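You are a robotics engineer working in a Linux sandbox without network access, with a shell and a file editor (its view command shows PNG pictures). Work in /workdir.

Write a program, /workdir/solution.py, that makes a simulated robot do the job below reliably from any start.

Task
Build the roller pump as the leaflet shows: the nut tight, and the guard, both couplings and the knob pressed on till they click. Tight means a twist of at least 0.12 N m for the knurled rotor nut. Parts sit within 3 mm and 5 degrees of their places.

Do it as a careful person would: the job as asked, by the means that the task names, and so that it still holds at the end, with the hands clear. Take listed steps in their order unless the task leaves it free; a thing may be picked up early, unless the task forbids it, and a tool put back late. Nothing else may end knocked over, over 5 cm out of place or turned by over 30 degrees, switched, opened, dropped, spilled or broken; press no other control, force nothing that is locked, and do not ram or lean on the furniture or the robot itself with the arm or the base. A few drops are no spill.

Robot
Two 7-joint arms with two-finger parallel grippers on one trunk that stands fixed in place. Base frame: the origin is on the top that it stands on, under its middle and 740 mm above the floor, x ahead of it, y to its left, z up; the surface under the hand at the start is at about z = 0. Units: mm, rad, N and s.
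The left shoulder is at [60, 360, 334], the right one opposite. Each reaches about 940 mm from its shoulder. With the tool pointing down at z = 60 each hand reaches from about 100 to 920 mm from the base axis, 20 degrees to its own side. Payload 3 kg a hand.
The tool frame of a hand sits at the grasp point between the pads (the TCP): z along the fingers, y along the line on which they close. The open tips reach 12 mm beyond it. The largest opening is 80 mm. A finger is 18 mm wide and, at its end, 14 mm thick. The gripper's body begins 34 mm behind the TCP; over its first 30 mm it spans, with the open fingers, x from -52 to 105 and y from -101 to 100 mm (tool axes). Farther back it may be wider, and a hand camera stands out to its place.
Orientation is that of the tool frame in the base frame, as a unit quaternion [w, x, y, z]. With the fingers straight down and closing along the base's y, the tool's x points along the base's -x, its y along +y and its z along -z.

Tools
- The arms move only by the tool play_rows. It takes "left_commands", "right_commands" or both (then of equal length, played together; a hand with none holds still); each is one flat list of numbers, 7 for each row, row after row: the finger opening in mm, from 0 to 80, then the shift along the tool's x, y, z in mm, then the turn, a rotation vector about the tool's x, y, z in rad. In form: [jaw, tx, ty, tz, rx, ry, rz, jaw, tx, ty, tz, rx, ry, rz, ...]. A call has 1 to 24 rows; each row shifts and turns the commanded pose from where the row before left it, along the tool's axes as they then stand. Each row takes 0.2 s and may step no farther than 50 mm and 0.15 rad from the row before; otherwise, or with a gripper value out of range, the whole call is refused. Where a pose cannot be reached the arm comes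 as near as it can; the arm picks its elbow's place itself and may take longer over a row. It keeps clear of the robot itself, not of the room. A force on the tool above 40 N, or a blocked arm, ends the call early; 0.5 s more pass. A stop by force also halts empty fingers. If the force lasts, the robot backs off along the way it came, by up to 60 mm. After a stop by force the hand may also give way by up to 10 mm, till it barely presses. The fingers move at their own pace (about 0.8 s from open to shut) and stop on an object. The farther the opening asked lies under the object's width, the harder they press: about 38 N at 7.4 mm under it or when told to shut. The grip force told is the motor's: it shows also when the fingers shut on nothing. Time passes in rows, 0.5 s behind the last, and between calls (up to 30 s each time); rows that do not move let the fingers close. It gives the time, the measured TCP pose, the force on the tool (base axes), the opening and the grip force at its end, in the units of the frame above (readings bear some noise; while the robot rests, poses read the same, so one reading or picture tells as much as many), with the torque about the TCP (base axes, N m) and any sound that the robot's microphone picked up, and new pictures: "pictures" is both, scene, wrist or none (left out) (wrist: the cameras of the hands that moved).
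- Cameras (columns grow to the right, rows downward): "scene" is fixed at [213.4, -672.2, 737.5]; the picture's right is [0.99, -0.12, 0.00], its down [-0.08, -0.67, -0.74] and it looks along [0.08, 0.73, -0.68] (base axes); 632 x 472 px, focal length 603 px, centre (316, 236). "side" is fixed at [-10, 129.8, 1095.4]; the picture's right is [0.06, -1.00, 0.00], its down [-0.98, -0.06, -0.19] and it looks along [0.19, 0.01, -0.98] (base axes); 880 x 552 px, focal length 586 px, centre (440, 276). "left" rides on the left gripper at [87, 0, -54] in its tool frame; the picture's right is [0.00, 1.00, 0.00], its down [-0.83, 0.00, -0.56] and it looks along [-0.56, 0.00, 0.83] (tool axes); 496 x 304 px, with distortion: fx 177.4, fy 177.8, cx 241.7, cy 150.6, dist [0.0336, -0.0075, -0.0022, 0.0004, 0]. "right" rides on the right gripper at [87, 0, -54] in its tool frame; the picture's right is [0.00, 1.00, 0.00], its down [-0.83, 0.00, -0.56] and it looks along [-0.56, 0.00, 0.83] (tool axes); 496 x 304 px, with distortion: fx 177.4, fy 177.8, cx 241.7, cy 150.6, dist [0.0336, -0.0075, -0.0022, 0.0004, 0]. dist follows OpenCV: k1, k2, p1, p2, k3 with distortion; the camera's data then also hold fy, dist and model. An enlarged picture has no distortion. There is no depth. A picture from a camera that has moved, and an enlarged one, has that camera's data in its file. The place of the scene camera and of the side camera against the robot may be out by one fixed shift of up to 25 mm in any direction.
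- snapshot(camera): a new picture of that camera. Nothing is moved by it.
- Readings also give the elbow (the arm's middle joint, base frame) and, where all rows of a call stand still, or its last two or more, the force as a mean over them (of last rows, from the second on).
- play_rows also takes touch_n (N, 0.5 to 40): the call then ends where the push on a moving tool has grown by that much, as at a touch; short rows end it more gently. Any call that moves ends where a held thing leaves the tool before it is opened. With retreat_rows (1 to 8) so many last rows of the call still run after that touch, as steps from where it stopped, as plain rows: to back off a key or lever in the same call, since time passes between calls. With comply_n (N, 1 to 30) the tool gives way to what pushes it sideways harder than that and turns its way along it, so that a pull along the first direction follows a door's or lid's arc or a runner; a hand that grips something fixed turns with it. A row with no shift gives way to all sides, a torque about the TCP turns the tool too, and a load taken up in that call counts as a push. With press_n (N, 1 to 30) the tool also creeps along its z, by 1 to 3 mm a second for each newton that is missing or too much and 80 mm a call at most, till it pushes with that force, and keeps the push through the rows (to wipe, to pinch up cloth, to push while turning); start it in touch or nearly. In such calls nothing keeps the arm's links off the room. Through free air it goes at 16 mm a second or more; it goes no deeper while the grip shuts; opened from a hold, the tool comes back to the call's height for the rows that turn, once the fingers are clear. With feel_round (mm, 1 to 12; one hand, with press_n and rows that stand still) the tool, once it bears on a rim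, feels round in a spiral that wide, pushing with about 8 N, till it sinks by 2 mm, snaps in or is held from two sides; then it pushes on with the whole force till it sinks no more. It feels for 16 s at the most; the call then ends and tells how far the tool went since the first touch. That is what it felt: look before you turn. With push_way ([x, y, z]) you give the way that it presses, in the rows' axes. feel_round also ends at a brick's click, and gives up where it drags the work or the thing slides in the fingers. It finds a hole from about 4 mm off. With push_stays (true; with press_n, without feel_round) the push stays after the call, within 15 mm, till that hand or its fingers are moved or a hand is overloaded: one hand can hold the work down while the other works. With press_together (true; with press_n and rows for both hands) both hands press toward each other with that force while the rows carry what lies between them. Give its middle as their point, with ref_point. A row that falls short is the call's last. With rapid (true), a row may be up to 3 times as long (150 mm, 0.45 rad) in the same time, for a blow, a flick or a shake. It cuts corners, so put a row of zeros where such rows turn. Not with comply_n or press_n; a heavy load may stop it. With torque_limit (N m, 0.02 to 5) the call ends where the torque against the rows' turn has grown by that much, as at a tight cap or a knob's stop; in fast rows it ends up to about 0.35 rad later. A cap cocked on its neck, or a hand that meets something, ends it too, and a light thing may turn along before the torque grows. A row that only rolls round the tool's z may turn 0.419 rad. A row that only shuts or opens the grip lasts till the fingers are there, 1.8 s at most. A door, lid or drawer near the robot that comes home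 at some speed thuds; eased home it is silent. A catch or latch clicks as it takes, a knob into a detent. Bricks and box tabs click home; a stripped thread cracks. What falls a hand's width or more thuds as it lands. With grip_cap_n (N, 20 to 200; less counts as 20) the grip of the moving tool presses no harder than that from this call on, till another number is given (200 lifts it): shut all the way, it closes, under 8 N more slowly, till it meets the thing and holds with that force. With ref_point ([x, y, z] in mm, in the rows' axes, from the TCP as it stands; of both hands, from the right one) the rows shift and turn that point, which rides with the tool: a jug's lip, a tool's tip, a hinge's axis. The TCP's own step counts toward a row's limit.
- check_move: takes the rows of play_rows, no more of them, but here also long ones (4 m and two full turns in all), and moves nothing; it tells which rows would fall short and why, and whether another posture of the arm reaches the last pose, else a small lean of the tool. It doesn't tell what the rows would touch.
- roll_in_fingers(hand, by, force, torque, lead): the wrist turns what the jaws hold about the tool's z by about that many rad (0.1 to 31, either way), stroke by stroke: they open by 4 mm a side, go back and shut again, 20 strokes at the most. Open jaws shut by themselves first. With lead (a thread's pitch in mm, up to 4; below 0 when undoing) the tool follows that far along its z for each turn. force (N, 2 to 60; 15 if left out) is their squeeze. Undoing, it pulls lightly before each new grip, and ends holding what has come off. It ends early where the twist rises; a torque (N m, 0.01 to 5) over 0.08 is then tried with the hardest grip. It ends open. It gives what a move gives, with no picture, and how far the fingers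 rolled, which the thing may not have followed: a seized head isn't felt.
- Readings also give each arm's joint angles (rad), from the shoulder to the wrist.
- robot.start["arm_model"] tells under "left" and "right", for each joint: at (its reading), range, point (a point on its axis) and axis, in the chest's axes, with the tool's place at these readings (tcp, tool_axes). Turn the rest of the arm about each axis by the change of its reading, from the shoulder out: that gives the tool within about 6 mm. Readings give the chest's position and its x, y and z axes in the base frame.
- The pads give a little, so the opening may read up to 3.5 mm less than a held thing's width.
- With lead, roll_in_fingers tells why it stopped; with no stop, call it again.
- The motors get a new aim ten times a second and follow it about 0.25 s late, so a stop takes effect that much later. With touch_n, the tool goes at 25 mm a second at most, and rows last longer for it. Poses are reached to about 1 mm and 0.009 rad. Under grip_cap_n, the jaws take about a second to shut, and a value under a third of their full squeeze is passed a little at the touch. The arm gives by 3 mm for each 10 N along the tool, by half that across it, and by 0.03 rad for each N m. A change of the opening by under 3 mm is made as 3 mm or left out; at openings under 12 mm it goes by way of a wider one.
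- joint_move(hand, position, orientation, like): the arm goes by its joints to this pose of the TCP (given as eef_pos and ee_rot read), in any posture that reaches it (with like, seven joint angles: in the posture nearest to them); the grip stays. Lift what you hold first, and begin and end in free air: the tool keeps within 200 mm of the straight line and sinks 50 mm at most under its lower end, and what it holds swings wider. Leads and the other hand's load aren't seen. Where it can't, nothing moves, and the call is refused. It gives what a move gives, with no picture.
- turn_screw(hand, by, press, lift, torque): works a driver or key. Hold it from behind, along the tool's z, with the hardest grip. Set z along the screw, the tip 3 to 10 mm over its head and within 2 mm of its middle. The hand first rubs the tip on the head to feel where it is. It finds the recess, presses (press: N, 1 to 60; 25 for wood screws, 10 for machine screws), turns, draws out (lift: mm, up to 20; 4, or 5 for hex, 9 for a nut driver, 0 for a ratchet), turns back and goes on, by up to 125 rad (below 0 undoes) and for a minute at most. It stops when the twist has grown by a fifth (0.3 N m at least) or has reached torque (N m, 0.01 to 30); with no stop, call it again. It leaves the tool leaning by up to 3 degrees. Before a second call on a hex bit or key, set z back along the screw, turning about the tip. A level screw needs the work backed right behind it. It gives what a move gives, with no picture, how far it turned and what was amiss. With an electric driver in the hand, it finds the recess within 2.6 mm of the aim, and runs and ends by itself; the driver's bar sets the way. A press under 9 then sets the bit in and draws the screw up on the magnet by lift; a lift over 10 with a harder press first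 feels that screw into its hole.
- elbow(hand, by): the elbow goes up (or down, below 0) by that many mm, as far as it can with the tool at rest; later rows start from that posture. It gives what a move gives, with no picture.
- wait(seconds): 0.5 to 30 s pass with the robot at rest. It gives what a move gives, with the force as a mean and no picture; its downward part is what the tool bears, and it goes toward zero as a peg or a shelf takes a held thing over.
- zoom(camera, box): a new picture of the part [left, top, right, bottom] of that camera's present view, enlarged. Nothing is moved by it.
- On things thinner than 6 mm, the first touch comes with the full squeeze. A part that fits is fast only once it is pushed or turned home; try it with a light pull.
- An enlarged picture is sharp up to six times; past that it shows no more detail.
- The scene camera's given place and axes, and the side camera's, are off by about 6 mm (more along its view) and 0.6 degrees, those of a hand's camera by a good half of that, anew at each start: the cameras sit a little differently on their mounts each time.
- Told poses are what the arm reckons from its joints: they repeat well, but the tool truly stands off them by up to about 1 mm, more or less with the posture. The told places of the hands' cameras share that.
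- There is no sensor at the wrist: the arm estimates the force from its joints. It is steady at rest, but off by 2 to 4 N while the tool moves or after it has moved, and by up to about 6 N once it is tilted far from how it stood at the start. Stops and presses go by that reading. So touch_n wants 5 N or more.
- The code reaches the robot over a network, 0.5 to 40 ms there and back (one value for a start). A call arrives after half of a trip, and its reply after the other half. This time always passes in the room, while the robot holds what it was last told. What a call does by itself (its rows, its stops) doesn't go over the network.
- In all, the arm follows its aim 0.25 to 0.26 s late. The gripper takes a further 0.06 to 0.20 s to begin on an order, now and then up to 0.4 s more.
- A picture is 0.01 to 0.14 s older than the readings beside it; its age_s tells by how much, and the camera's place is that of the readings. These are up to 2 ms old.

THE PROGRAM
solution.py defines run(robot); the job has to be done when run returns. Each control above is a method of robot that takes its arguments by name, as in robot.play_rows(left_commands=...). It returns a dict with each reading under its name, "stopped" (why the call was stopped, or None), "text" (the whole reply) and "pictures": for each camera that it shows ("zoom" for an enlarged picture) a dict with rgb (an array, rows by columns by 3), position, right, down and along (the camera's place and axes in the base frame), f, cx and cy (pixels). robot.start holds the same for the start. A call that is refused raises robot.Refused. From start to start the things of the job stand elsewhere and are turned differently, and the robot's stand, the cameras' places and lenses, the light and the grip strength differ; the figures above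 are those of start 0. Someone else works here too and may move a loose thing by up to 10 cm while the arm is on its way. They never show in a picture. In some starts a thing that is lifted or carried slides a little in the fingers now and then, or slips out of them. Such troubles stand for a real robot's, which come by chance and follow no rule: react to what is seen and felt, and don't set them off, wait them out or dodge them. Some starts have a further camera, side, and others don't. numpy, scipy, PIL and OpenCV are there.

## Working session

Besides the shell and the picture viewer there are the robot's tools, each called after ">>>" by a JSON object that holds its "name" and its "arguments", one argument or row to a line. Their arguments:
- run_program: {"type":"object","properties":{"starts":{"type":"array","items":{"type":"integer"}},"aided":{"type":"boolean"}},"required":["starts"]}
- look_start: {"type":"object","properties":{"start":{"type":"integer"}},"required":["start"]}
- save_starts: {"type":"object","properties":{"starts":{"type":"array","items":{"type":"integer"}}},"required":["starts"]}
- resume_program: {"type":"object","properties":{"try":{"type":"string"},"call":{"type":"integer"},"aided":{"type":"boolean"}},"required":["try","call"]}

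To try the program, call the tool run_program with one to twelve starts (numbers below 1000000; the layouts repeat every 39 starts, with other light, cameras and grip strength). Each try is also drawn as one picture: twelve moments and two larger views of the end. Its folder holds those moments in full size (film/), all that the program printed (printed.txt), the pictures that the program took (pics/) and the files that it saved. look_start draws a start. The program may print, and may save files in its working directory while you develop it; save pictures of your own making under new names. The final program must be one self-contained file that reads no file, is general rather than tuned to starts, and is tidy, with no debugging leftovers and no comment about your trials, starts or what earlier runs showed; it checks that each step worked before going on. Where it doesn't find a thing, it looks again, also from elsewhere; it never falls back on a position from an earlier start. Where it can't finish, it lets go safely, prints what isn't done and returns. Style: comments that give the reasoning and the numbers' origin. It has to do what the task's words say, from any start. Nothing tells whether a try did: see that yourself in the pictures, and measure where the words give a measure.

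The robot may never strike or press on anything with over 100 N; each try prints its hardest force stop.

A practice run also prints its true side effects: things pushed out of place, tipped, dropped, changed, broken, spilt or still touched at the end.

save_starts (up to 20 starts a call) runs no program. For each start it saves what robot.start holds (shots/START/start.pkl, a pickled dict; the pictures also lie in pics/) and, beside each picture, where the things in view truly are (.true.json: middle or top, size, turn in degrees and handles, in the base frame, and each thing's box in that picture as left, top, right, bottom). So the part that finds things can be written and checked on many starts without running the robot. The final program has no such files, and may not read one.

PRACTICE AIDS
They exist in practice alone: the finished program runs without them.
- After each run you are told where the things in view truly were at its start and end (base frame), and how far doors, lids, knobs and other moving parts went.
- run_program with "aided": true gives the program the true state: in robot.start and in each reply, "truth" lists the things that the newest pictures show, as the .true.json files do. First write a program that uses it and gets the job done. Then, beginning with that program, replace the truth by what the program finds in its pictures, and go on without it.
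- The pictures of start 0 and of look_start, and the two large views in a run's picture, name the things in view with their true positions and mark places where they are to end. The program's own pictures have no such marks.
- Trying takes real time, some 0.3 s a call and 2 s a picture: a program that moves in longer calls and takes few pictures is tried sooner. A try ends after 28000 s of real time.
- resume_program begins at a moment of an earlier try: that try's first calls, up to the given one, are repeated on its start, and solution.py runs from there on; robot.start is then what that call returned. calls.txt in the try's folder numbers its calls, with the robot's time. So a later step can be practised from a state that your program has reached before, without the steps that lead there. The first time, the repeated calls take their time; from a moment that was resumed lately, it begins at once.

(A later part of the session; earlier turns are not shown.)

```bash
cd /workdir && cat src/40_views.py src/50_finding.py
```

```text
# ---------------------------------------------------------------------------------------------
# Pictures, and fitting a shape's edges to them
# ---------------------------------------------------------------------------------------------

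class View:
    """An enlarged (so undistorted) picture of a hand camera, with the tool's pose at the time."""

    def __init__(self, picture, tool, camera, scene=()):
        self.rgb, self.tool, self.camera, self.scene = picture["rgb"], tool, camera, list(scene)
        self.focal = picture["f"]
        self.centre = np.array([picture["cx"], picture["cy"]]) - 0.5  # to pixel indices
        self.size = np.array(self.rgb.shape[1::-1])
        lab = cv2.cvtColor(self.rgb.astype(np.float32) / 255, cv2.COLOR_RGB2Lab)
        # Colour counts for more than brightness, since shadows change only the latter.
        self.lab = cv2.GaussianBlur(lab * np.float32([1, 1.5, 1.5]), (0, 0), 0.8)

    @property
    def pose(self):
        return self.tool @ self.camera.mount

    @property
    def eye(self):
        return self.pose[:3, 3]

    def depth(self, points):
        return apply(inverse(self.pose), points)[..., 2]

    def project(self, points):
        local = apply(inverse(self.pose), points)
        return local[..., :2] / np.maximum(local[..., 2:], 1) * self.focal + self.centre

    def on_level(self, pixels, height):
        """Where the rays of these pixels meet the level plane at that height."""
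        slopes = (np.asarray(pixels, float) - self.centre) / self.focal
        rays = np.concatenate([slopes, np.ones_like(slopes[..., :1])], -1) @ self.pose[:3, :3].T
        return self.eye + rays * (height - self.eye[2]) / np.minimum(rays[..., 2:], -1e-3)

    def holds(self, pixels, margin=3):
        return ((pixels > margin) & (pixels < self.size - 1 - margin)).all(-1)

    def sample(self, image, pixels):
        pixels = pixels.astype(np.float32)
        return cv2.remap(image, pixels[..., 0], pixels[..., 1], cv2.INTER_LINEAR,
                         borderMode=cv2.BORDER_REPLICATE)

    def edges(self, solids, place, scene=()):
        """Points (base frame) on the shape's visible lines, and their normals in the picture."""
        eye = apply(inverse(place), self.eye)
        spacing = 5 * max(self.depth(place[:3, 3]), 60) / self.focal  # a point every 5 pixels
        lines = [line for solid in solids if solid.drawn for line in solid.edges(eye, spacing)]
        points = apply(place, np.vstack([line[0] for line in lines]))
        tangents = np.vstack([line[1] for line in lines]) @ place[:3, :3].T
        keep = self.holds(self.project(points))
        keep[keep] = ~hidden_by([(solids, place), *scene, *self.scene], points[keep], self.eye)
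        points, tangents = points[keep], tangents[keep]
        along = self.project(points + 0.1 * tangents) - self.project(points)
        along /= norm(along)[:, None] + 1e-9
        return points, np.column_stack([-along[:, 1], along[:, 0]])

    def nearest_edges(self, points, normals, reach):
        """How far along each normal the best edge within reach (pixels) lies, and its contrast."""
        offsets = np.arange(-reach - 1, reach + 1.01, 0.5)
        line = self.project(points)[:, None] + offsets[:, None] * normals[:, None]
        aside = 1.5 * normals[:, None, ::-1] * [1, -1]
        colours = sum(self.sample(self.lab, line + k * aside) for k in (-1, 0, 1)) / 3
        contrast = norm(colours[:, 2:] - colours[:, :-2])
        left, middle, right = contrast[:, :-2], contrast[:, 1:-1], contrast[:, 2:]
        offsets = offsets[2:-2]
        merit = np.sqrt(middle) * np.exp(-0.8 * (offsets / reach) ** 2)
        merit[(middle < left) | (middle <= right)] = 0
        best = np.arange(len(points)), merit.argmax(1)
        bend = np.minimum(left[best] - 2 * middle[best] + right[best], -1e-6)
        fine = np.clip(0.25 * (left[best] - right[best]) / bend, -0.5, 0.5)
        return offsets[best[1]] + fine, np.where(merit[best] > 0, middle[best], 0)


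def support(solids, place, views, scene=()):
    """The share of the shape's visible lines that have an edge in the pictures, 0 to 1."""
    hits = []
    for view in views:
        points, normals = view.edges(solids, place, scene)
        if len(points):
            offsets, contrast = view.nearest_edges(points, normals, 3)
            found = (view.project(points) + offsets[:, None] * normals)[None]
            along = normals[:, ::-1] * [0.5, -0.5]
            crossing = norm(view.sample(view.lab, found + along) - view.sample(view.lab, found - along))
            # Grain and wood give contrasts up to about 1. A true edge lies within 1.5 pixels,
            # and the colour changes across it rather than along it.
            hits.append(np.clip(contrast - 0.8 - 1.5 * crossing[0], 0, 1)
                        * np.clip(2 - np.abs(offsets), 0, 1))
    return float(np.concatenate(hits).mean()) if sum(map(len, hits)) > 12 else 0.0


def best_of(solids, place, changes, view, blur, scene=()):
    """The pose after that one of the changes (base frame) which lays most lines on edges.

    An edge counts if it lies within `blur` (mm) of the line.
    """
    points, normals = view.edges(solids, place, scene)
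    if len(points) < 5:
        return place
    pixels = view.project(apply_each(changes, points))
    across = normals * max(0.75, blur * view.focal / view.depth(place[:3, 3]))
    contrast = norm(view.sample(view.lab, pixels + across) - view.sample(view.lab, pixels - across))
    return changes[np.sqrt(np.minimum(contrast, 15)).mean(1).argmax()] @ place


def slide(solids, place, view, reach, scene=()):
    """The pose, shifted level by up to `reach`, that suits the picture best."""
    for span in (reach, reach / 4):
        shifts = [shift(*way) for way in grid([-span] * 2, [span] * 2, span / 8, 0).reshape(-1, 3)]
        place = best_of(solids, place, shifts, view, span / 12, scene)
    return place


def fit(solids, place, views, freedom, reach, scene=(), about=None, mount_freedom=(0,) * 6):
    """Move a shape till its lines lie on the pictures' edges; returns its pose.

    `freedom` is how far (mm, rad) it may be off along and about its own axes, or those of the
    pose `about`; `reach` (mm) is how far edges are looked for at first. With `mount_freedom`,
    the mount of the views' camera is adjusted too.
    """
    frame = place if about is None else about
    within = inverse(frame) @ place
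    spread = np.array([*freedom, *mount_freedom], float)
    free = spread > 0
    total = np.zeros(12)
    for share in (1, 0.8, 0.6, 0.4, 0.25, 0.15, 0, 0):
        rows, misses, weights, scales = [], [], [], []
        for view in views:
            points, normals = view.edges(solids, place, scene)
            if len(points) < 5:
                continue
            seen = apply(inverse(view.pose), points)
            pixels = max(2.5, share * reach * view.focal / seen[:, 2].mean())
            offsets, contrast = view.nearest_edges(points, normals, pixels)
            # How each point moves along its normal as it moves in the camera's frame.
            slope = np.column_stack([normals, -(normals * seen[:, :2]).sum(1) / seen[:, 2]])
            slope *= view.focal / seen[:, 2:]
            own = slope @ view.pose[:3, :3].T @ frame[:3, :3]
            rows.append(np.hstack([own, np.cross(apply(inverse(frame), points), own),
                                   -slope, -np.cross(seen, slope)]))
            misses.append(offsets)
            weights.append(np.clip(contrast / 3, 0, 1) ** 2)
            scales.append(np.full(len(points), pixels))
        if not rows:
            break
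        rows = np.vstack(rows)[:, free]
        misses, weights, scales = map(np.concatenate, (misses, weights, scales))
        step = np.zeros(12)
        # Neighbouring points share their errors, so each counts a tenth against the prior.
        for tolerance in (0.8, 0.5, 0.35, 0.3, 0.3):
            left = (misses - rows @ step[free]) / (tolerance * scales)
            weighted = rows.T * (0.1 * weights / (1 + left ** 2) ** 2)
            step[free] = np.linalg.solve(weighted @ rows + np.diag(spread[free] ** -2),
                                         weighted @ misses - total[free] / spread[free] ** 2)
        total += step
        frame = moved(frame, step[:6])
        place = frame @ within
        views[0].camera.mount = moved(views[0].camera.mount, step[6:])
    return place



# ---------------------------------------------------------------------------------------------
# Finding things: patches of colour say where to look, the outline says what is there
# ---------------------------------------------------------------------------------------------

WORK_AREA = np.array([[-40.0, -640.0], [660.0, 640.0]])  # what lies beyond is out of reach

# Hue (degrees), its tolerance and least strength, in log colour ratios against the table's wood.
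# Taking them against the wood cancels the camera's colour cast and exposure.
HUES = {"red": (5, 22, 0.25), "orange": (-42, 24, 0.25), "yellow": (-90, 22, 0.25),
        "teal": (168, 26, 0.22), "blue": (120, 22, 0.42)}


def shows(view, points, scene=()):
    """Which of the points lie in the picture, with nothing known in front of them."""
    seen = view.holds(view.project(points)) & (view.depth(points) > 20)
    seen[seen] = ~hidden_by([*scene, *view.scene], points[seen], view.eye)
    return seen


def colours(view, scene=()):
    """For each colour name, a picture that is 1 where the view has that colour."""
    red, green, blue = cv2.split(np.log(cv2.GaussianBlur(np.float32(view.rgb), (0, 0), 0.8) + 8))
    tones = np.dstack([green, red - green, blue - green])
    table = grid(*WORK_AREA, 12, 0).reshape(-1, 3)
    table = table[shows(view, table, scene)]
    wood = view.sample(tones, view.project(table)[None])[0] if len(table) > 9 else tones[::9, ::9]
    light, warm, cool = cv2.split(tones - np.median(wood.reshape(-1, 3), 0))
    hue, strength = np.degrees(np.arctan2(cool, warm)), np.hypot(warm, cool)
    masks = {name: (np.abs(wrap(hue - middle, 360)) < tolerance) & (strength > least)
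             for name, (middle, tolerance, least) in HUES.items()}
    masks["dark"] = (light < -0.5) & (strength < 0.42) & (cool > -0.03)
    # Wood is warm, so whatever has no colour of its own looks bluish beside it.
    masks["grey"] = masks["dark"] | (np.abs(hue - 115) < 35) & (strength > 0.065) & (strength < 0.42)
    masks["not wood"] = masks["dark"] | (strength > 0.09)
    return {name: np.float32(mask) for name, mask in masks.items()}


def patches(view, mask, band):
    """Middles of the patches in a mask that fill the band and stand free of their surroundings."""
    inner, outer, height = band
    corners = view.on_level(view.size * [[0, 0], [0, 1], [1, 0], [1, 1]], height)[:, :2]
    low, high = np.maximum(corners.min(0), WORK_AREA[0]), np.minimum(corners.max(0), WORK_AREA[1])
    if (high - low < 4).any():
        return []
    points = grid(low, high, 2, height)
    pixels = view.project(points)
    flat = view.sample(mask, pixels) * view.holds(pixels)
    distance = norm(grid([-outer - 9] * 2, [outer + 9] * 2, 2, 0))
    inside = (distance >= inner) & (distance <= outer)
    beside = (distance <= outer + 9) & ((distance < inner - 3) | (distance > outer + 3))
    merit = cv2.filter2D(flat, -1, np.float32(inside / inside.sum() - beside / beside.sum()))
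    merit = cv2.GaussianBlur(merit, (0, 0), 1)
    peaks = (merit > 0.15) & (merit == cv2.dilate(merit, np.ones((int(outer) | 1,) * 2)))
    return points[peaks][np.argsort(-merit[peaks])] - height * UP


def filled(view, mask, kind, places):
    """For each pose of the part, the share of it that falls on the mask."""
    pixels = view.project(apply_each(places, kind.cloud))
    return (view.sample(mask, pixels) * view.holds(pixels)).mean(1)


def settle(kind, place, view, reach, scene=()):
    """Fit a part that may slide and turn on the level face it rests on; returns a Thing."""
    place = slide(kind.solids, place, view, reach, scene)
    pivot = shift(*apply(place, [0, 0, kind.height / 2]))
    turns = kind.period or Thing(kind, place).lying
    freedom = 3, 3, 0, 0, 0, 0.15 if turns else 0
    reach = 2 + kind.radius / 25 if turns else 0.6
    place = fit(kind.solids, place, [view], freedom, reach, scene, about=pivot)
    return Thing(kind, place, support(kind.solids, place, [view], scene))


def recognise(kind, view, masks, spot, scene=()):
    """The part of this kind that best explains the patch at the spot, or None."""
    # Blurred by a millimetre, a patch is filled best by a pose that is centred on it.
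    mask, found = cv2.GaussianBlur(masks[kind.colour], (0, 0), view.focal / view.depth(spot)), []
    for rest in kind.rests:
        period = WHOLE if Thing(kind, rest).lying else kind.period
        yaws = np.arange(0, period, 0.1) if period else [0]
        slack = max(4, kind.radius / 8)
        spots = (spot + grid([-slack] * 2, [slack] * 2, slack / 3, 0)).reshape(-1, 3)
        places = np.array([turn(z=yaw) @ rest for yaw in yaws])[:, None].repeat(len(spots), 1)
        places[..., :3, 3] += spots
        places = places.reshape(-1, 4, 4)
        shares = filled(view, mask, kind, places)
        if shares.max() > 0.2:
            thing = settle(kind, places[shares.argmax()], view, slack, scene)
            thing.score *= 0.7 + 0.3 * view.holds(view.project(apply(thing.place, kind.cloud))).mean()
            thing.score *= 1 if rest is kind.rests[0] else 0.8  # in doubt, it rests as usual
            found.append(thing)
    return max(found, key=lambda thing: thing.score, default=None)


def sightings(kinds, views, scene=()):
    """All parts of these kinds that the views may show on the table, some of them doubtful.

    Big parts come first, so that their ports and pins aren't taken for small parts.
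    """
    masks, scene, found = [colours(view, scene) for view in views], list(scene), []
    for kind in sorted(kinds, key=lambda kind: -kind.radius):
        seen = []
        for view, mask in zip(views, masks):
            spots = np.reshape(patches(view, mask[kind.colour], kind.band), (-1, 3))
            hidden = hidden_by([*scene, *view.scene], spots + kind.band[2] * UP, view.eye)
            seen += [recognise(kind, view, mask, spot, scene) for spot in spots[~hidden][:10]]
        seen = distinct(thing for thing in seen
                        if thing and thing.score > 0.4 and gap(scene, thing.middle) > 6)
        if kind.radius > 30 and seen and seen[0].score > 0.6:
            seen = seen[:1]  # there is only one of each of the big parts
            scene.append((kind.solids, seen[0].place))
        found += seen
    return distinct(found)


def distinct(things):
    """The best of those sightings that would stand in each other's place."""
    kept = []
    for thing in sorted(things, key=lambda thing: -thing.score):
        if all(norm(thing.middle - other.middle) > 15 for other in kept):
            kept.append(thing)
    return kept


# A leaflet is an A3 sheet that leans back by 138 mm over its height of 265 mm. Its frame lies in
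# the middle of its lower edge, with x up the face and z out of it. It slides at a touch too light
# to be felt, so its solid is 6 mm too big all round, which is how well it is located.
LEAFLET = [block(155, 216, -90, 6, at=(150, 0))]
LEAFLET_LEAN = turn(y=-np.arctan2(265, 138))


def find_leaflets(views):
    """Poses of the leaflets: 420 mm of lower edge, with paper behind it and wood before it."""
    across = np.arange(-200, 201, 20)
    paper = apply(LEAFLET_LEAN, [(x, y, 0) for x in (5, 14) for y in across])
    front = [(x, y, 0) for x in (-14, -5) for y in across]
    ends = apply(LEAFLET_LEAN, [(x, side * y, 0) for x in (4, 9) for y in (220, 235, 250)
                                for side in (-1, 1)])
    points = grid((250, -1200), (800, 1200), 4, 0)
    votes = np.zeros(points.shape[:2], np.float32)
    for view in views:
        seen = shows(view, points.reshape(-1, 3)).reshape(votes.shape)
        votes += (2 * view.sample(colours(view)["not wood"], view.project(points)) - 1) * seen
    votes = np.clip(votes, -1, 1)
    merits, yaws = [], np.arange(-0.3, 0.31, 0.03)
    for yaw in yaws:
        kernel = np.zeros((141, 141), np.float32)
        for probes, weight in ((paper, 0.5), (front, -0.35), (ends, -0.15)):
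            cells = np.round(apply(turn(z=yaw), probes) / 4).astype(int) + 70
            np.add.at(kernel, (cells[:, 1], cells[:, 0]), weight / len(cells))
        merits.append(cv2.filter2D(votes, -1, kernel, borderType=cv2.BORDER_CONSTANT))
    merits, found = np.array(merits) * (np.abs(points[..., 0] - 490) < 120), []
    while merits.max() > 0.45:
        k, row, column = np.unravel_index(merits.argmax(), merits.shape)
        found.append(upright(*points[row, column], yaws[k]) @ LEAFLET_LEAN)
        merits[:, max(row - 90, 0):row + 90] = 0
    return found


def wall(leaflets):
    """The wall behind the table: beyond the leaflets' props, which are 200 mm deep."""
    x = max((place[0, 3] + 200 for place in leaflets), default=620)
    return [block(500, 2000, 0, 2000)], shift(x + 500)


# What stands of the robot itself on the table: the camera mast, and each arm's foot and column.
FOOT = [block(80, 80, 0, 15, at=(-80, 0)), block(22, 95, 0, 15, corner=15),
        block(75, 60, 0, 110, corner=30, at=(-75, 0)), post(76, 0, 100), post(60, 100, 334)]
ROBOT = [([post(52, 0, 70), block(85, 30, 60, 105, at=(-12, 0))], pose()),
         ([post(24, 0, 900)], shift(z=100) @ turn(y=-0.2)),
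         (FOOT, shift(60, 360)), (FOOT, shift(60, -360))]
```

```bash
cd /workdir && cat src/60_arm.py src/80_bench.py
```

```text
# ---------------------------------------------------------------------------------------------
# An arm with its hand and camera
# ---------------------------------------------------------------------------------------------

DOWN = pose(axes=np.diag([-1.0, 1.0, -1.0]))  # fingers down, camera on the robot's side
TOUCH = 8.0  # N: twice what the force reading is off by in a move


def hand_pose(position, yaw=0.0, tilt=0.0):
    """A tool pose: fingers down, turned by yaw, then leaned so that the camera rises."""
    return shift(*position) @ turn(z=yaw) @ DOWN @ turn(y=tilt)


def picture_axes(picture):
    u, _, v = np.linalg.svd(np.column_stack([picture[k] for k in ("right", "down", "along")]))
    return u @ v


class Camera:
    """A hand camera. `told` is its given pose in the tool frame, `mount` the calibrated one."""

    def __init__(self, picture, tool):
        self.told = inverse(tool) @ pose(picture["position"], picture_axes(picture))
        self.mount = self.told.copy()
        self.matrix = np.array([[picture["f"], 0, picture["cx"]],
                                [0, picture.get("fy", picture["f"]), picture["cy"]], [0, 0, 1]])
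        self.distortion = np.array(picture.get("dist", np.zeros(5)), float)
        self.size = np.array(picture["rgb"].shape[1::-1])

    def box_round(self, points):
        """The smallest box of the picture's shape, inside it, round points in the tool frame."""
        local = apply(inverse(self.mount), points)
        local[:, 2] = np.maximum(local[:, 2], norm(local[:, :2]) / 2)  # keep the lens model valid
        pixels = cv2.projectPoints(local, np.zeros(3), np.zeros(3), self.matrix, self.distortion)
        low, high = pixels[0][:, 0].min(0), pixels[0][:, 0].max(0)
        half = self.size / 2 * np.clip(((high - low) / self.size).max(), 1 / 6, 1)  # sharp to 6 x
        middle = np.clip((low + high) / 2, half, self.size - half)
        return [int(round(edge)) for edge in (*(middle - half), *(middle + half))]


class Arm:
    def __init__(self, robot, side):
        self.robot, self.side, self.outward = robot, side, 1 if side == "left" else -1
        self.linkage = Linkage(robot.start, side)
        self.shoulder = self.linkage.points[0]
        self.wrist_middle = self.linkage.sense * self.linkage.limits[:, 6].mean()
        self.hold = pose()  # the pose of a carried part in the tool frame
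        self.clicked = False  # whether a push fit was heard to click, and not to come off since
        self.note(robot.start)
        self.aim, self.jaw = self.tool, 80.0
        self.camera = Camera(robot.start["pictures"][side], self.tool)

    def note(self, reply):
        self.reply = reply
        w, x, y, z = reply[f"{self.side}_ee_rot"]
        self.tool = pose(reply[f"{self.side}_eef_pos"], Rotation.from_quat([x, y, z, w]).as_matrix())
        self.width = reply[f"{self.side}_gripper_width"]
        self.force = np.array(reply.get(f"{self.side}_mean force", reply[f"{self.side}_force"]))
        self.joints = np.array(reply[f"{self.side}_joint angles"])
        for heard in re.findall("heard:.*", reply.get("text", "")):
            for sound in re.findall("snap|click|pop", heard):
                self.clicked = sound != "pop"

    @staticmethod
    def rows(poses, jaw):
        """The rows that lead from each of the poses to the next."""
        steps = [inverse(a) @ b for a, b in itertools.pairwise(poses)]
        return [[min(jaw, 80), *step[:3, 3], *rotation_vector(step)] for step in steps]

    def commands(self, rows):
        return {f"{self.side}_commands": [float(value) for row in rows for value in row]}

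    def play(self, rows, **options):
        """Play rows, 24 to a call; returns why they were stopped, or None."""
        for first in range(0, len(rows), 24):
            self.note(self.robot.play_rows(**self.commands(rows[first:first + 24]),
                                           pictures="none", **options))
            if self.reply["stopped"]:
                self.aim = self.tool  # after a stop, the next rows start from where the tool is
                break
        return self.reply["stopped"]

    def still(self, count):
        return [[min(self.jaw, 80), 0, 0, 0, 0, 0, 0]] * count

    def move(self, *path, jaw=None, step=40.0, swing=0.14, rest=0, **options):
        """Go through the poses; returns why the move was stopped, or None."""
        self.jaw = self.jaw if jaw is None else jaw
        for _ in range(5):
            poses = between(self.aim, path, step, swing)
            stopped = self.play(self.rows(poses, self.jaw) + self.still(rest), **options)
            if "near the robot's body" not in (stopped or ""):
                break
            # The arm keeps farther from the mast than check_move reckons with. A lower elbow
            # takes it away from there, and the rest of the path can be played.
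            self.note(self.robot.elbow(hand=self.side, by=-40))
            self.aim = self.tool
            reached = np.abs((poses - self.tool) * [100, 100, 100, 1]).sum((1, 2)).argmin()
            path = poses[min(reached + 1, len(poses) - 1):]
        # The aim carries over from call to call, unless the arm was stopped or fell short.
        self.aim = self.tool if stopped or not self.is_at(path[-1], 2.5) else path[-1]
        return stopped

    def ease(self, goal, step=4.0):
        """Go gently near things, stopping at a touch; returns whether the move was stopped.

        The drives stop up to 0.7 mm short, and by the same while they keep their direction, so
        the hand aims off by as much as it missed last time.
        """
        return self.move(shift(*self.aim[:3, 3] - self.tool[:3, 3]) @ goal, step=step, swing=0.05,
                         touch_n=TOUCH)

    def set_jaw(self, jaw):
        self.jaw = jaw
        if self.play(self.still(1)):  # a stop halts the fingers too
            self.play(self.still(1))

    def push(self, force):
        """Push straight down, up to that force or a click; then ease off.

        The arm is a spring of 3 to 6 N a millimetre, so lowering its aim by 1 mm at a time raises
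        the force without the overshoot that press_n has on a hard seat.
        """
        for _ in range(30):
            poses = self.aim, shift(z=-1) @ self.aim
            self.aim = poses[1]
            stopped = self.play(self.rows(poses, self.jaw) + self.still(3))
            note('    push', self.tool[2, 3], self.aim[2, 3], self.force) if force > 10 else 0  #DEV
            if stopped or self.clicked or self.force[2] > force:
                break
        # Some push is left on, since even a small pull draws a fit off again.
        self.move(shift(z=-0.5) @ self.tool, step=2)

    def feel_for_hole(self):
        """Press lightly and feel round in a small spiral, till the part drops on."""
        self.play(self.still(5), press_n=8, feel_round=2,
                  push_way=[float(value) for value in -self.tool[2, :3]])
        pushed = self.tool
        # The aim is left as far below the tool as the arm gives, 0.3 mm for each newton.
        self.aim = pushed if self.reply["stopped"] else shift(z=-0.3 * self.force[2]) @ pushed
        self.move(pushed)

    def roll(self, angle, torque):
        """Screw on what the fingers hold, by that angle or up to that twist; they end open."""
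        self.note(self.robot.roll_in_fingers(hand=self.side, by=angle, torque=torque, lead=1))
        self.aim, self.jaw = self.tool, self.width

    @property
    def lost_load(self):
        return "left the tool" in (self.reply.get("stopped") or "")

    def is_at(self, goal, within):
        error = inverse(goal) @ self.tool
        return norm(error[:3, 3]) < within and norm(rotation_vector(error)) < within / 60

    def reaches(self, path, jaw=None):
        """Whether the arm can go through these poses, clear of the robot itself."""
        rows = self.rows(between(self.aim, path, 1000, 3), self.jaw if jaw is None else jaw)
        try:
            return "fall short" not in self.robot.check_move(**self.commands(rows))["text"]
        except self.robot.Refused:
            return False

    def hop(self, posture):
        """Go by the joints to a posture near the present one; returns whether the arm arrived."""
        goal = self.linkage.tools(posture)
        x, y, z, w = Rotation.from_matrix(goal[:3, :3]).as_quat().tolist()
        try:
            self.note(self.robot.joint_move(hand=self.side, position=goal[:3, 3].tolist(),
                                            orientation=[w, x, y, z], like=posture.tolist()))
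        except self.robot.Refused:
            note('   hop refused', self.side, goal[:3, 3], posture, str(sys.exc_info()[1])[:200])  #DEV
            return False
        note('   hop off', self.joints - posture) if np.abs(self.joints - posture).max() > 0.08 else 0  #DEV
        self.aim = goal if self.is_at(goal, 2.5) else self.tool
        return not self.reply["stopped"] and np.abs(self.joints - posture).max() < 0.3

    def polar(self, tool):
        """A tool pose's distance and bearing from the shoulder, and the wrist's turn in it.

        The last two are what the first and the last joint read, or in the left arm their opposites.
        """
        level = tool[:2, 3] - self.shoulder[:2]
        bearing = np.arctan2(level[1], level[0])
        yaw = np.arctan2(-tool[0, 1], tool[1, 1])
        return norm(level), bearing, self.wrist_middle + wrap(bearing - yaw - self.wrist_middle)

    def way(self, start, goal, height):
        """Poses that lead to the goal: up, round the shoulder at that height, and down again.

        The hand turns the way that keeps the wrist within its range.
        """
        ends = np.array([[*self.polar(end), max(end[2, 3], height)] for end in (start, goal)])
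        _, sweep, twist, _ = ends[1] - ends[0]
        yaw = sweep - twist
        rest = rotation_vector(inverse(turn(z=yaw) @ start) @ goal)
        path = []
        for share in np.linspace(0, 1, 2 + int(max(abs(sweep) / 0.45, abs(yaw) / 1.5))):
            radius, bearing, _, z = ends[0] + share * (ends[1] - ends[0])
            axes = turn(z=share * yaw) @ start @ turn(*share * rest)
            level = self.shoulder[:2] + radius * np.array([np.cos(bearing), np.sin(bearing)])
            level[0] = min(level[0], max(start[0, 3], goal[0, 3], 380))  # short of the leaflet
            path.append(pose((*level, z), axes[:3, :3]))
        return path[int(start[2, 3] >= height):] + [goal] * int(goal[2, 3] < height)

    def look(self, points):
        """An enlarged picture of the region round these points (base frame)."""
        box = self.camera.box_round(apply(inverse(self.tool), points))
        picture = self.robot.zoom(camera=self.side, box=box)["pictures"]["zoom"]
        # A picture's axes are told ten times as finely as the tool's own.
        tool = pose(self.tool[:3, 3], picture_axes(picture) @ self.camera.told[:3, :3].T)
        view = View(picture, tool, self.camera, [(fingers(self.width), tool)])
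        DUMP(self, view, picture)  #DEV
        return view


def fingers(width):
    """The fingers in the tool frame, as far as they hide things from the camera."""
    parts = []
    for side in (-1, 1):
        parts.append(block(9.5, 7.5, -9.5, 12.5, at=(0, side * (width / 2 + 7.3))))
        parts.append(block(12, 12, -38, -9.5, at=(0, side * (width / 2 + 16))))
    return parts


def ball(centre, radius):
    """Six points that stand for a ball, for framing a picture."""
    return np.asarray(centre, float) + radius * np.vstack([np.eye(3), -np.eye(3)])




# ---------------------------------------------------------------------------------------------
# The bench: both arms, and what is known of the table
# ---------------------------------------------------------------------------------------------

class Unfinished(Exception):
    """The job can't be carried on; the text says why."""


# Places (x, y on the arm's own side) from which a camera looks straight down from 510 mm. The
# first shows the whole work area; the others show what the pump or the fingers hid from there.
LOOKOUTS = [(410, 230), (370, -20), (400, 470), (270, 60)]
HIGH = 420.0  # the hand's height at the lookouts, well over the leaflets
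PARTS = [rotor, roller, plate, nut, cassette, guard, knob, inlet, outlet]


def parking(arm, work=None):
    """A posture out at the arm's side, where the other arm can pass it.

    The shoulder is widest across the arm, so the arm points away from work that is close to it.
    """
    bearing = 1.2
    if work is not None and norm(work[:2] - arm.shoulder[:2]) < 300:
        bearing = np.clip(arm.outward * arm.polar(shift(*work))[1] + HALF, 1.2, 2.6)
    return np.array([arm.linkage.sense * arm.outward * bearing, *TUCKED[1:]])


class Bench:
    def __init__(self, robot):
        self.robot = robot
        self.arms = [Arm(robot, side) for side in ("left", "right")]
        self.busy = None  # the arm that is at work
        self.fixed = [wall([]), ([block(200, 2000, 0, 280)], shift(620))]  # till leaflets are seen
        self.base = {}  # the base's pose as each arm reckons it; they differ by a millimetre
        self.loose = []  # things on the table
        self.doubted = []  # sightings that a closer look did not bear out
        self.parted = None  # where the part that is being fitted last left the fingers
        self.errand = None  # the arm that was last sent somewhere, and the pose it was sent to
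        self.floor = grid(*WORK_AREA, 10, 0)
        self.bare = None  # for each point of that grid, how far round it the table is bare
        self.built = [Thing(base, pose())]  # the pump so far, placed in the base's frame

    def part_of_pump(self, kind):
        return next(thing for thing in self.built if thing.kind is kind)

    def scene(self, arm, *without):
        """All that could be touched or hide something, as a list of (solids, pose)."""
        scene = list(self.fixed)
        if arm in self.base:
            scene += [(thing.kind.solids, self.base[arm] @ thing.place)
                      for thing in self.built if thing not in without]
        return scene + [(thing.kind.solids, thing.place)
                        for thing in self.loose if thing not in without]

    def table(self, arm):
        """The table's height as this arm reckons it."""
        return self.base[arm][2, 3] - DECK

    def space(self, arm, opening=80.0, load=(), work=None):
        """The arm's surroundings as they are, or as they will be for work at that point."""
        other, = (each for each in self.arms if each is not arm)
        posture = other.joints if work is None else parking(other, work)
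        return Space(arm, self.scene(arm), bulk(other, posture[None])[0], opening, load)

    def go(self, arm, goal, *onward, jaw=None, load=()):
        """Go through free air to the goal; returns whether the onward poses can follow from there.

        Rows let the upper arm and the forearm roll round by and by. Where that would cramp the
        arm, it goes by its joints instead; with a load it is slower to do so, as that goes higher.
        """
        self.errand = arm, goal
        arm.jaw = arm.jaw if jaw is None else jaw
        space = self.space(arm, max(arm.jaw, arm.width), load)
        posture, strain = space.easiest([goal, *onward])
        path = space.route(goal, onward, min(strain + (6 if len(load) else 2), TOO_MUCH))
        note('   go', arm.side, goal[:3, 3], strain, 'rows' if path else ('swing', posture))  #DEV
        # A load goes at 100 mm a second, so that it isn't thrown far if it slips.
        stopped = path and arm.move(*path, step=20 if len(load) else 40, rest=1)
        if stopped and "robot's body" not in stopped:
            return False
        by_rows = path and arm.is_at(goal, 15)
        if not (by_rows or strain < TOO_MUCH and space.swing(posture)):
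            return False
        if not arm.is_at(goal, 2.5):  # after a stop, the aim is known only to a degree or so
            arm.move(goal, rest=1)
        return arm.is_at(goal, 4) and (by_rows or arm.reaches([goal, *onward], space.opening))

    def use(self, arm, work=None):
        """Park the other arm, out of this one's way."""
        self.busy = arm
        for other in self.arms:
            if other is not arm and np.abs(other.joints - parking(other, work)).max() > 0.2:
                self.space(other).swing(parking(other, work))

    def overlook(self, arm, lookout):
        """Go to a lookout; returns the whole view and four enlarged quarters, or nothing."""
        x, y = lookout[0], arm.outward * lookout[1]
        # The hand leans by as much as the camera is tilted on it.
        if not self.go(arm, hand_pose((x, y, HIGH), tilt=0.65), jaw=80):
            return []
        views = [arm.look(ball((x, y, 0), 900))]
        for ahead, aside in itertools.product((120, 420), (y - 170, y + 170)):
            corners = grid((ahead - 160, aside - 200), (ahead + 160, aside + 200), 80, 0)
            views.append(arm.look(corners.reshape(-1, 3)))
        return views

    def survey(self):
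        """Find the leaflets and the base, calibrate both cameras on it, then find the parts."""
        TAG[0] = 'survey'  #DEV
        for arm in self.arms:  # the hands may start close together, so each goes to its own side
            arm.move(shift(z=HIGH - arm.aim[2, 3]) @ arm.aim,
                     pose((LOOKOUTS[0][0], arm.shoulder[1], HIGH), arm.aim[:3, :3]))
        views = [view for arm in self.arms for view in self.overlook(arm, LOOKOUTS[0])]
        leaflets = find_leaflets(views[::5])
        self.fixed = [wall(leaflets), *((LEAFLET, place) for place in leaflets)]
        views = [view for k, view in enumerate(views) if k % 5]
        for lookout, arm in itertools.product(LOOKOUTS[1:], self.arms):
            found = sightings([base], views, self.fixed + ROBOT)
            if found and found[0].score > 0.55:
                break
            self.use(arm)
            views += self.overlook(arm, lookout)[1:]
        else:
            raise Unfinished("the pump's base was not found")
        self.base = {arm: found[0].place for arm in self.arms}
        for arm in self.arms:
            self.use(arm)
            if not (self.calibrate(arm) or self.calibrate(arm)):
                raise Unfinished(f"the {arm.side} camera could not be calibrated on the base")
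        self.take_stock(views)

    def circle(self, arm, middle, radius, count):
        """Views of a place on the pump from all round, the hand leaning this way and that."""
        views = []
        bearing = np.arctan2(*(middle - arm.shoulder)[1::-1])
        choices = list(itertools.product((0, -0.3, 0.3), (-0.3, 0, 0.3, 0.6)))
        for k, twist in enumerate(np.linspace(-2.1, 2.1, count) + arm.wrist_middle):
            # The place lies 100 mm beyond the finger tips, a little towards the camera.
            tools = [hand_pose(middle, bearing - twist + yaw, tilt) @ shift(-25, 0, -110)
                     for yaw, tilt in choices]
            liking = [abs(yaw) + 3 * abs(tilt - (0.6 if k % 2 else -0.3)) for yaw, tilt in choices]
            for _, index in ranked(arm, tools, 80, self.scene(arm), liking)[:5]:
                if self.go(arm, tools[index], jaw=80):
                    views.append(arm.look(ball(middle, radius)))
                    break
        return views

    def calibrate(self, arm):
        """Find how the hand's camera truly sits, from views of the base; returns whether it did.

        An error of the mount turns with the hand while the base stays put, which tells the two
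        apart; the leaning views do so for the error along the tool.
        """
        TAG[0] = 'calibrate'  #DEV
        place = self.base[arm]
        views = self.circle(arm, apply(place, (15, 0, 0)), 85, 6)
        if len(views) < 3:
            return False
        offsets = []
        for view in views:
            # The camera may be 15 mm out. Along its view, that shows only in the ring's size.
            tries = [fit(BASE, slide(BASE, shift(*view.pose[:3, 2] * depth) @ place, view, 16),
                         [view], (5, 5, 5, 0, 0, 0.05), 3) for depth in range(-15, 16, 6)]
            seen = max(tries, key=lambda each: support(BASE, each, [view]))
            offsets += list(seen[:3, 3] - place[:3, 3])
        system = np.vstack([np.hstack([np.eye(3), -view.pose[:3, :3]]) for view in views])
        error = np.linalg.solve(system.T @ system + 0.01 * np.eye(6), system.T @ offsets)
        arm.camera.mount = arm.camera.mount @ shift(*error[3:])
        self.base[arm] = fit(BASE, shift(*error[:3]) @ place, views, (2, 2, 2, 0.003, 0.003, 0.03),
                             2.5, mount_freedom=(2, 2, 2, 0.01, 0.01, 0.01))
        note('calibrated', arm.side, len(views), 'first', error, 'mount', (inverse(arm.camera.told) @ arm.camera.mount)[:3, 3], np.degrees(rotation_vector(inverse(arm.camera.told) @ arm.camera.mount)), 'base', self.base[arm][:3, 3], np.degrees(heading(self.base[arm])), [round(support(BASE, self.base[arm], [view]), 2) for view in views])  #DEV
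        return support(BASE, self.base[arm], views) > 0.6

    def take_stock(self, views):
        """Find the parts that are still to be fitted, and the bare places, in these views."""
        arm, fitted = self.arms[0], [thing.kind for thing in self.built]
        self.loose = []
        scene = self.scene(arm) + ROBOT
        wanted = [kind for kind in PARTS if fitted.count(kind) < (len(PINS) if kind is roller else 1)]
        self.loose = sightings(wanted, views, scene)
        wood = np.zeros(self.floor.shape[:2], bool)
        for view in views:
            seen = shows(view, self.floor.reshape(-1, 3), scene).reshape(wood.shape)
            wood |= seen & (view.sample(colours(view, scene)["not wood"], view.project(self.floor)) == 0)
        self.bare = 10 * cv2.distanceTransform(np.pad(np.uint8(wood), 1), cv2.DIST_L2, 5)[1:-1, 1:-1]
        note('loose', *[f'{t.kind.name[:3]}{t.middle[0]:.0f},{t.middle[1]:.0f}' + ('L' if t.lying else 'U' if lean(t.place) > 2 else '') + f':{t.score:.2f}' for t in self.loose])  #DEV

    def doubts(self, thing):
        """How often this sighting has already come to nothing."""
        return sum(other.kind is thing.kind and norm(other.middle - thing.middle) < 10
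                   for other in self.doubted)

    def seek(self, kind):
        """The likeliest loose part of a kind. While there is none or a doubtful one, look again."""
        def belief(thing):
            near = self.parted is not None and norm(thing.middle[:2] - self.parted[:2]) < 150
            return thing.score * (1.5 if near else 1) * 0.5 ** self.doubts(thing)

        def best():
            return max((thing for thing in self.loose if thing.kind is kind), key=belief,
                       default=None)

        views = []
        for lookout in LOOKOUTS:
            if best() and not self.doubts(best()):
                break
            TAG[0] = 'seek'  #DEV
            for arm in self.arms:
                self.use(arm)
                views += self.overlook(arm, lookout)[1:]
            self.take_stock(views)
        if not best() or self.doubts(best()) > 3:
            raise Unfinished(f"no {kind.name} was found that could be taken")
        return best()
```

```bash
cd /workdir && cat src/85_grips.py src/87_handling.py
```

```text
# ---------------------------------------------------------------------------------------------
# Grips
# ---------------------------------------------------------------------------------------------

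ROUND = np.arange(24) * WHOLE / 24
SQUARE, EITHER_WAY = ROUND[::6], ROUND[::12]
SPARE = 12.0  # the jaws come this much wider than the part
RELEASE = 4.0  # and let go this much wider, since there is little room on the pump

# A stance is the hand's tilt, how far it hangs back so that only the pads' tips take the part, and
# how far it stays up. Beyond the leaning ones the hand meets the table.
UPRIGHT = [(0, 0, 0)]
LEANING = [(tilt, 0, 0) for tilt in (-0.45, -0.25, 0, 0.3, 0.55, 0.7, 0.85)]
REACHING = [(-0.45, 6, 0), (0.85, 5, 0), (1.0, 0, 4), (1.0, 5, 4)]
CRAMPED = list(itertools.product((-0.45, -0.25, -0.1, 0.1, 0.3, 0.55, 0.85), (0, 3, 6), (2, 4, 6)))
TIP_OVER = 1.28  # from the first leaning stance to the last; from there a part falls on by itself


@dataclass
class Pinch:
    """Two opposite faces of a part that the pads can take."""
    width: float
    span: tuple  # the heights between which the pads may lie
    yaws: np.ndarray  # the hand's turns against the part
    at: tuple = (0, 0)
    cost: float = 0.0


PINCHES = {
    rotor: [Pinch(13.8, (10, 26), SQUARE), Pinch(48, (1.4, 8), SQUARE, cost=1)],
    roller: [Pinch(20, (3, 15), ROUND)],
    plate: [Pinch(48, (1.4, 6.6), SQUARE)],
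    nut: [Pinch(24, (3, 14), ROUND)],
    # By the block, either way across, or by the wall above the hose.
    cassette: [Pinch(52, (24, 39), EITHER_WAY, (60, 0)),
               Pinch(32, (29, 39), EITHER_WAY + QUARTER, (58, 0), 1),
               *(Pinch(6, (29, 39), EITHER_WAY + QUARTER + a, 45 * np.array([np.cos(a), np.sin(a)]), 3)
                 for a in ROUND[4:21:2])],
    guard: [Pinch(36, (10, 23), ROUND)],
    knob: [Pinch(26, (3, 15), ROUND)],
    # Leaning pads reach 13 mm below their middle, so they take a coupling by its body's top.
    inlet: [Pinch(17, (3, 22), ROUND)],
    outlet: [Pinch(17, (3, 22), ROUND)]}


@dataclass(eq=False)
class Grip:
    """A tool pose in the frame of a part, the part's width there, and how little it is liked."""
    tool: np.ndarray
    width: float
    cost: float
    rough: bool = False  # the pads meet no faces, so the part turns as they close

    def holds(self, arm):
        """Whether the jaws stand at the part's width, less the millimetre that the pads give."""
        return (5 if self.rough else self.width - 3.5) < arm.width < self.width + 1.5


def grip_pose(point, yaw, stance):
    """The tool pose that has the pads over the point, and their lowest corner level with it.

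    A pad is taken as a square of 18 mm, with its middle 3 mm beyond the TCP.
    """
    tilt, back, up = stance
    up += 9 * (np.cos(tilt) + abs(np.sin(tilt)))
    return (upright(*point, yaw) @ shift(np.copysign(back, tilt), 0, up)
            @ hand_pose((0, 0, 0), 0, tilt) @ shift(z=-3))


def stance_cost(stance):
    tilt, back, up = stance
    return abs(tilt) + (back + up) / 2


def lowest_grip(thing):
    """The height down to which the pads may come: just clear of what the thing rests on."""
    return apply(thing.place, thing.kind.hull)[:, 2].min() - SKIN + 1.4


def grips_for(thing, stances):
    """All ways to take the thing by two faces as it rests, with the jaws level."""
    grips, lowest = [], lowest_grip(thing)
    for pinch in PINCHES[thing.kind]:
        ends = apply(thing.place, [(*pinch.at, z) for z in pinch.span])
        point = *ends.mean(0)[:2], max(ends[:, 2].min() - 9 * thing.lying, lowest)
        for yaw, stance in itertools.product(pinch.yaws, stances):
            x, y, z = (thing.place @ turn(z=yaw))[:3, 1]
            if abs(z) < 0.1:
                tool = inverse(thing.place) @ grip_pose(point, np.arctan2(-x, y), stance)
                grips.append(Grip(tool, pinch.width, pinch.cost + stance_cost(stance)))
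    return grips


def rough_grips(thing, stances):
    """Ways to take the whole thing between the jaws, from any side."""
    grips, hull = [], apply(thing.place, thing.kind.hull)
    for yaw in ROUND:
        seen = apply(turn(z=-yaw), hull)
        low, high = seen.min(0), seen.max(0)
        point = *apply(turn(z=yaw), (low + high) / 2)[:2], lowest_grip(thing)
        width = high[1] - low[1] + 2 * SKIN
        if width + SPARE <= 80:
            grips += [Grip(inverse(thing.place) @ grip_pose(point, yaw, stance), width,
                           3 + stance_cost(stance), rough=True) for stance in stances]
    return grips


def tipped(thing, grip):
    """The thing's pose once the hand has leaned over from this grip to the other side."""
    tool = thing.place @ grip.tool
    return tool @ turn(y=-np.copysign(TIP_OVER, tool[2, 0])) @ inverse(grip.tool)


def tipping_grips(thing):
    """The grips with which a part that has fallen over can be tipped back by one face."""
    return [grip for grip in grips_for(thing, (LEANING[0], LEANING[-1]))
            if lean(tipped(thing, grip)) < lean(thing.place) - 1]


def descent(take):
    """The poses that lead down to a grip. From the first, the camera has a clear view of it."""
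    return [shift(z=35) @ take @ shift(z=-45), shift(z=35) @ take, take]


# ---------------------------------------------------------------------------------------------
# Taking things up and putting them down
# ---------------------------------------------------------------------------------------------

class Mishap(Exception):
    """One try at a step went wrong; it may be tried again."""


LIFT = 60.0  # a carried part's foot passes over the tallest loose part, the 49 mm cassette


@dataclass
class Plan:
    cost: float
    arm: Arm
    thing: Thing
    grip: Grip
    goal: np.ndarray  # the part's pose where it is let go


def unseen(arm, tool, kind, place, scene):
    """The share of a part that the scene hides from the hand's camera."""
    eye = apply(tool, arm.camera.mount[:3, 3])
    return hidden_by(scene, apply(place, kind.hull[::7]), eye).mean()


def resting_at(spots, kind, turned):
    """Poses of a part that is turned like that, but faces any way, at the spots; and their costs."""
    rest = kind.resting(pose(axes=turned[:3, :3]))
    return (np.array([upright(*point, yaw) @ rest for point, _ in spots for yaw in ROUND[::2]]),
            np.repeat([cost for _, cost in spots], 12))


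class Handling(Bench):
    def __init__(self, robot):
        super().__init__(robot)
        self.carried = None  # the plan for the part that is in the fingers
        self.takers = self.arms  # the arms that have the part's seat in easy reach
        self.failed = []  # errands that went wrong with this part

    def dislike(self, arm, tools):
        """A cost for each tool pose that is like one where this arm has already failed."""
        costs = np.zeros(len(tools))
        for change in (tools - tool for other, tool in self.failed if other is arm):
            alike = norm(change[:, :3, :3].reshape(-1, 9)) < 0.6  # turned by less than 25 degrees
            costs += (norm(change[:, :3, 3]) < 100) * (1 + 3 * alike)
        return costs

    def options(self, arm, thing, grips, goals_for):
        """Plans for bringing the thing to a goal that touch nothing, with a guess at their cost.

        `goals_for(arm, grip)` gives the poses in which the thing may end, and a cost for each.
        """
        plans, scene, kind = [], self.scene(arm, thing), thing.kind
        takes = np.array([thing.place @ grip.tool for grip in grips])
        for cost, i in ranked(arm, takes, [grip.width + SPARE for grip in grips], self.scene(arm),
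                              [grip.cost for grip in grips] + self.dislike(arm, takes)):
            grip = grips[i]
            goals, costs = goals_for(arm, grip)
            puts = goals @ grip.tool
            cost += 5 * unseen(arm, takes[i], kind, thing.place, scene) + (arm is not self.busy)
            for more, j in ranked(arm, puts, grip.width + RELEASE, scene,
                                  costs + self.dislike(arm, puts))[:3]:
                more += 3 * unseen(arm, puts[j], kind, goals[j], scene)
                plans.append(Plan(cost + more, arm, thing, grip, goals[j]))
        return plans

    def choose(self, thing, grips, height, goals_for, most=np.inf):
        """The easiest plan for either arm, if it costs less than `most`, else None.

        The part comes down on its goal from that height.
        """
        @functools.cache
        def taking(arm, grip):
            first, *down = descent(thing.place @ grip.tool)
            if clearance(between(first, down, 12, 1), grip.width + SPARE, self.scene(arm)).min() < 1:
                return TOO_MUCH
            return spaces[arm].easiest([first, *down, shift(z=LIFT) @ down[-1]])[1]

        spaces = {arm: self.space(arm, work=thing.middle) for arm in self.arms}
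        plans = [plan for arm in self.arms if grips
                 for plan in self.options(arm, thing, grips, goals_for)]
        best, least = None, most
        for plan in sorted(plans, key=lambda plan: plan.cost):
            if plan.cost + (best is not None) > least:
                break
            strain, put = taking(plan.arm, plan.grip), plan.goal @ plan.grip.tool
            if strain < min(TOO_MUCH, least - plan.cost):
                more = spaces[plan.arm].easiest([shift(z=height) @ put, put])[1]
                if more < min(TOO_MUCH, least - plan.cost - strain):
                    best, least = plan, plan.cost + strain + more
        note('  plan', *((best.arm.side, best.cost, least, thing.middle, best.goal[:3, 3], best.grip.width, best.grip.cost, np.pi - lean(best.goal @ best.grip.tool)) if best else ('none', len(plans))))  #DEV
        return best

    def doubt(self, thing, reason):
        """The mishap to raise where a thing wasn't as it had been seen; it is looked for again."""
        self.doubted.append(thing)
        self.loose = []
        return Mishap(f"the {thing.kind.name} {reason}")

    def confirm(self, arm, thing):
        """Look closely at a thing and correct its pose; returns the view."""
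        kind, scene = thing.kind, self.scene(arm, thing)
        TAG[0] = 'pick ' + kind.name; STATE['place'] = thing.place  #DEV
        view = arm.look(ball(thing.middle, kind.radius + 16))
        seen = settle(kind, thing.place, view, 6, scene)
        note('  hover', seen.middle - thing.middle, seen.score)  #DEV
        if HALF in kind.leans:  # from far above, both ways up look much the same
            flipped = settle(kind, thing.place @ shift(z=kind.height) @ turn(y=HALF), view, 6, scene)
            note('  flipped', flipped.score)  #DEV
            if flipped.score > max(seen.score + 0.1, 0.45):
                thing.place = flipped.place
                raise Mishap(f"the {kind.name} is the other way up")
        if seen.score < 0.45:
            raise self.doubt(thing, "is not where it was seen")
        thing.place = seen.place
        return view

    def pick(self, plan):
        """Take the thing up; its pose in the tool frame is left in the arm's `hold`."""
        arm, thing, grip, kind = plan.arm, plan.thing, plan.grip, plan.thing.kind
        self.use(arm, thing.middle)
        down = descent(thing.place @ grip.tool)
        if not self.go(arm, *down, shift(z=LIFT) @ down[-1], jaw=grip.width + SPARE):
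            raise Mishap(f"the {kind.name} could not be reached")
        views, scene = [self.confirm(arm, thing)], self.scene(arm, thing)
        take = thing.place @ grip.tool
        arm.move(shift(z=35) @ take)
        if arm.ease(shift(z=12) @ take) or arm.ease(take) and not arm.is_at(take, 2):
            raise self.doubt(thing, "or something near it was in the hand's way")
        STATE['place'] = thing.place  #DEV
        views.append(arm.look(ball(thing.middle, kind.radius + 12)))
        turns = 0.03 if kind.period or thing.lying else 0
        place = fit(kind.solids, thing.place, views, (1, 1, 1, 0, 0, turns), 1.5, scene,
                    about=shift(*thing.middle))
        note('  down', place[:3, 3] - thing.place[:3, 3], [round(support(kind.solids, place, [v], scene), 2) for v in views], (inverse(take) @ arm.tool)[:3, 3])  #DEV
        arm.set_jaw(0)
        note('  gripped', arm.width, arm.joints)  #DEV
        if not grip.holds(arm):
            arm.set_jaw(grip.width + SPARE)
            raise self.doubt(thing, "was not between the fingers")
        # The pads bring the part to their middle, and its faces in line with theirs.
        askew = inverse(arm.tool) @ place @ grip.tool
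        arm.hold = (shift(askew[0, 3], 0, askew[2, 3]) @ turn(y=rotation_vector(askew)[1])
                    @ inverse(grip.tool))
        self.loose.remove(thing)
        self.carried = plan
        arm.move(shift(z=LIFT) @ arm.aim, step=20)
        self.feel()

    def feel(self):
        """Make sure that the carried part is still between the fingers."""
        plan = self.carried
        if not plan.grip.holds(plan.arm) or plan.arm.lost_load:
            self.carried, self.parted = None, plan.arm.tool[:3, 3]
            self.loose = []  # it may have knocked other things about
            raise Mishap(f"the {plan.thing.kind.name} slipped out of the fingers")

    def carry(self, place, height):
        """Bring the carried part to that height over a pose; returns whether it got there."""
        arm, kind = self.carried.arm, self.carried.thing.kind
        put = place @ inverse(arm.hold)
        arrived = self.go(arm, shift(z=height) @ put, put, load=apply(arm.hold, kind.hull))
        self.feel()
        return arrived

    def lower(self, place, step):
        """Ease the carried part to that pose; returns whether it got there without a touch."""
        arm = self.carried.arm
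        stopped = arm.ease(place @ inverse(arm.hold), step)
        self.feel()
        return not stopped

    def let_go(self):
        """Open the fingers a little and draw back till the camera sees the whole part."""
        arm = self.busy
        if self.carried:
            arm.set_jaw(max(self.carried.grip.width + RELEASE, arm.width))
        self.carried, self.parted = None, arm.tool[:3, 3]
        arm.move(shift(z=35) @ arm.aim, step=15)
        arm.move(arm.aim @ shift(z=-30), jaw=max(arm.jaw + 26, 45), rest=3)

    def spots(self, arm, thing):
        """A few points of bare table for a thing, in easy reach for what follows; and their costs."""
        def strain(arm):
            """Easy reach is 360 to 580 mm from the shoulder, and well in front of the mast."""
            beyond = np.abs(norm(points[:, :2] - arm.shoulder[:2]) - 470) - 110
            return np.maximum(beyond, 0) / 30 + np.maximum(220 - points[:, 0], 0) / 120

        points = self.floor.reshape(-1, 3)
        room = np.minimum(self.bare.ravel(), gap(self.scene(arm, thing), points + 4 * UP))
        room -= thing.kind.radius
        # The hand is 200 mm wide and, at a low grip, lower than the pump.
        from_pump = gap([(BASE, self.base[arm])], points + 4 * UP)
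        way = norm(points - thing.middle)
        costs = (np.maximum(60 - room, 0) / 10 + np.maximum(130 - from_pump, 0) / 20 + way / 300
                 + strain(arm) + np.min([strain(taker) for taker in self.takers], 0))
        costs[(room < 15) | (way < 40)] = 1000
        best = []
        for _ in range(5):
            best.append((points[costs.argmin()] + self.table(arm) * UP, costs.min()))
            costs[norm(points - best[-1][0]) < 50] += 1000
        return best

    def staging(self, arm, thing):
        """Poses for a thing that is set down as it rests now, and what each costs then and next."""
        goals, costs = resting_at(self.spots(arm, thing), thing.kind, thing.place)
        grips = tipping_grips(thing) or grips_for(thing, UPRIGHT)
        takes = np.array([goal @ grip.tool for goal in goals for grip in grips])
        onward = np.full(len(goals), 12.0)
        for taker in self.takers if grips else ():
            for cost, i in ranked(taker, takes, max(grip.width for grip in grips) + SPARE,
                                  self.scene(taker, thing)):
                onward[i // len(grips)] = min(onward[i // len(grips)], cost)
        return goals, costs + onward

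    def put_down(self, goals):
        """Set the carried part down at the first of the poses that is in reach, else where it is."""
        arm, kind = self.carried.arm, self.carried.thing.kind
        any(self.carry(goal, LIFT) for goal in goals)
        place = arm.aim @ arm.hold
        place = shift(z=self.table(arm) + SKIN - apply(place, kind.hull)[:, 2].min()) @ place
        if self.lower(shift(z=12) @ place, 4):
            self.lower(shift(z=-1) @ place, 1.5)
        self.let_go()
        self.loose = []  # it may topple or roll, so it has to be looked for

    def fetch(self, thing):
        """Move a part to where it can be taken properly; one that has fallen over is tipped up."""
        spots = {arm: self.spots(arm, thing) for arm in self.arms}
        plan = self.choose(thing, tipping_grips(thing), LIFT,
                           lambda arm, grip: resting_at(spots[arm], thing.kind, tipped(thing, grip)))
        goals = {arm: self.staging(arm, thing) for arm in self.arms if not plan}
        for stances in (LEANING + REACHING, CRAMPED):
            grips = grips_for(thing, stances)
            if thing.kind.period or lean(thing.place) > 0.1:
                grips += rough_grips(thing, stances)
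            plan = plan or self.choose(thing, grips, LIFT, lambda arm, _: goals[arm])
        if not plan:
            raise self.doubt(thing, "is where no hand can get at it")
        self.pick(plan)
        self.put_down([plan.goal, thing.place])

    def free_hands(self):
        """After a mishap: rise clear, and put a part that is still held on the table."""
        arm = self.busy
        arm.move(shift(z=LIFT) @ arm.aim, step=10)
        if self.carried:
            self.feel()
            thing, grip = self.carried.thing, self.carried.grip
            goals, costs = self.staging(arm, thing)
            best = ranked(arm, goals @ grip.tool, grip.width + RELEASE, self.scene(arm), costs)
            self.put_down([*(goals[i] for _, i in best[:3]), thing.place])
```

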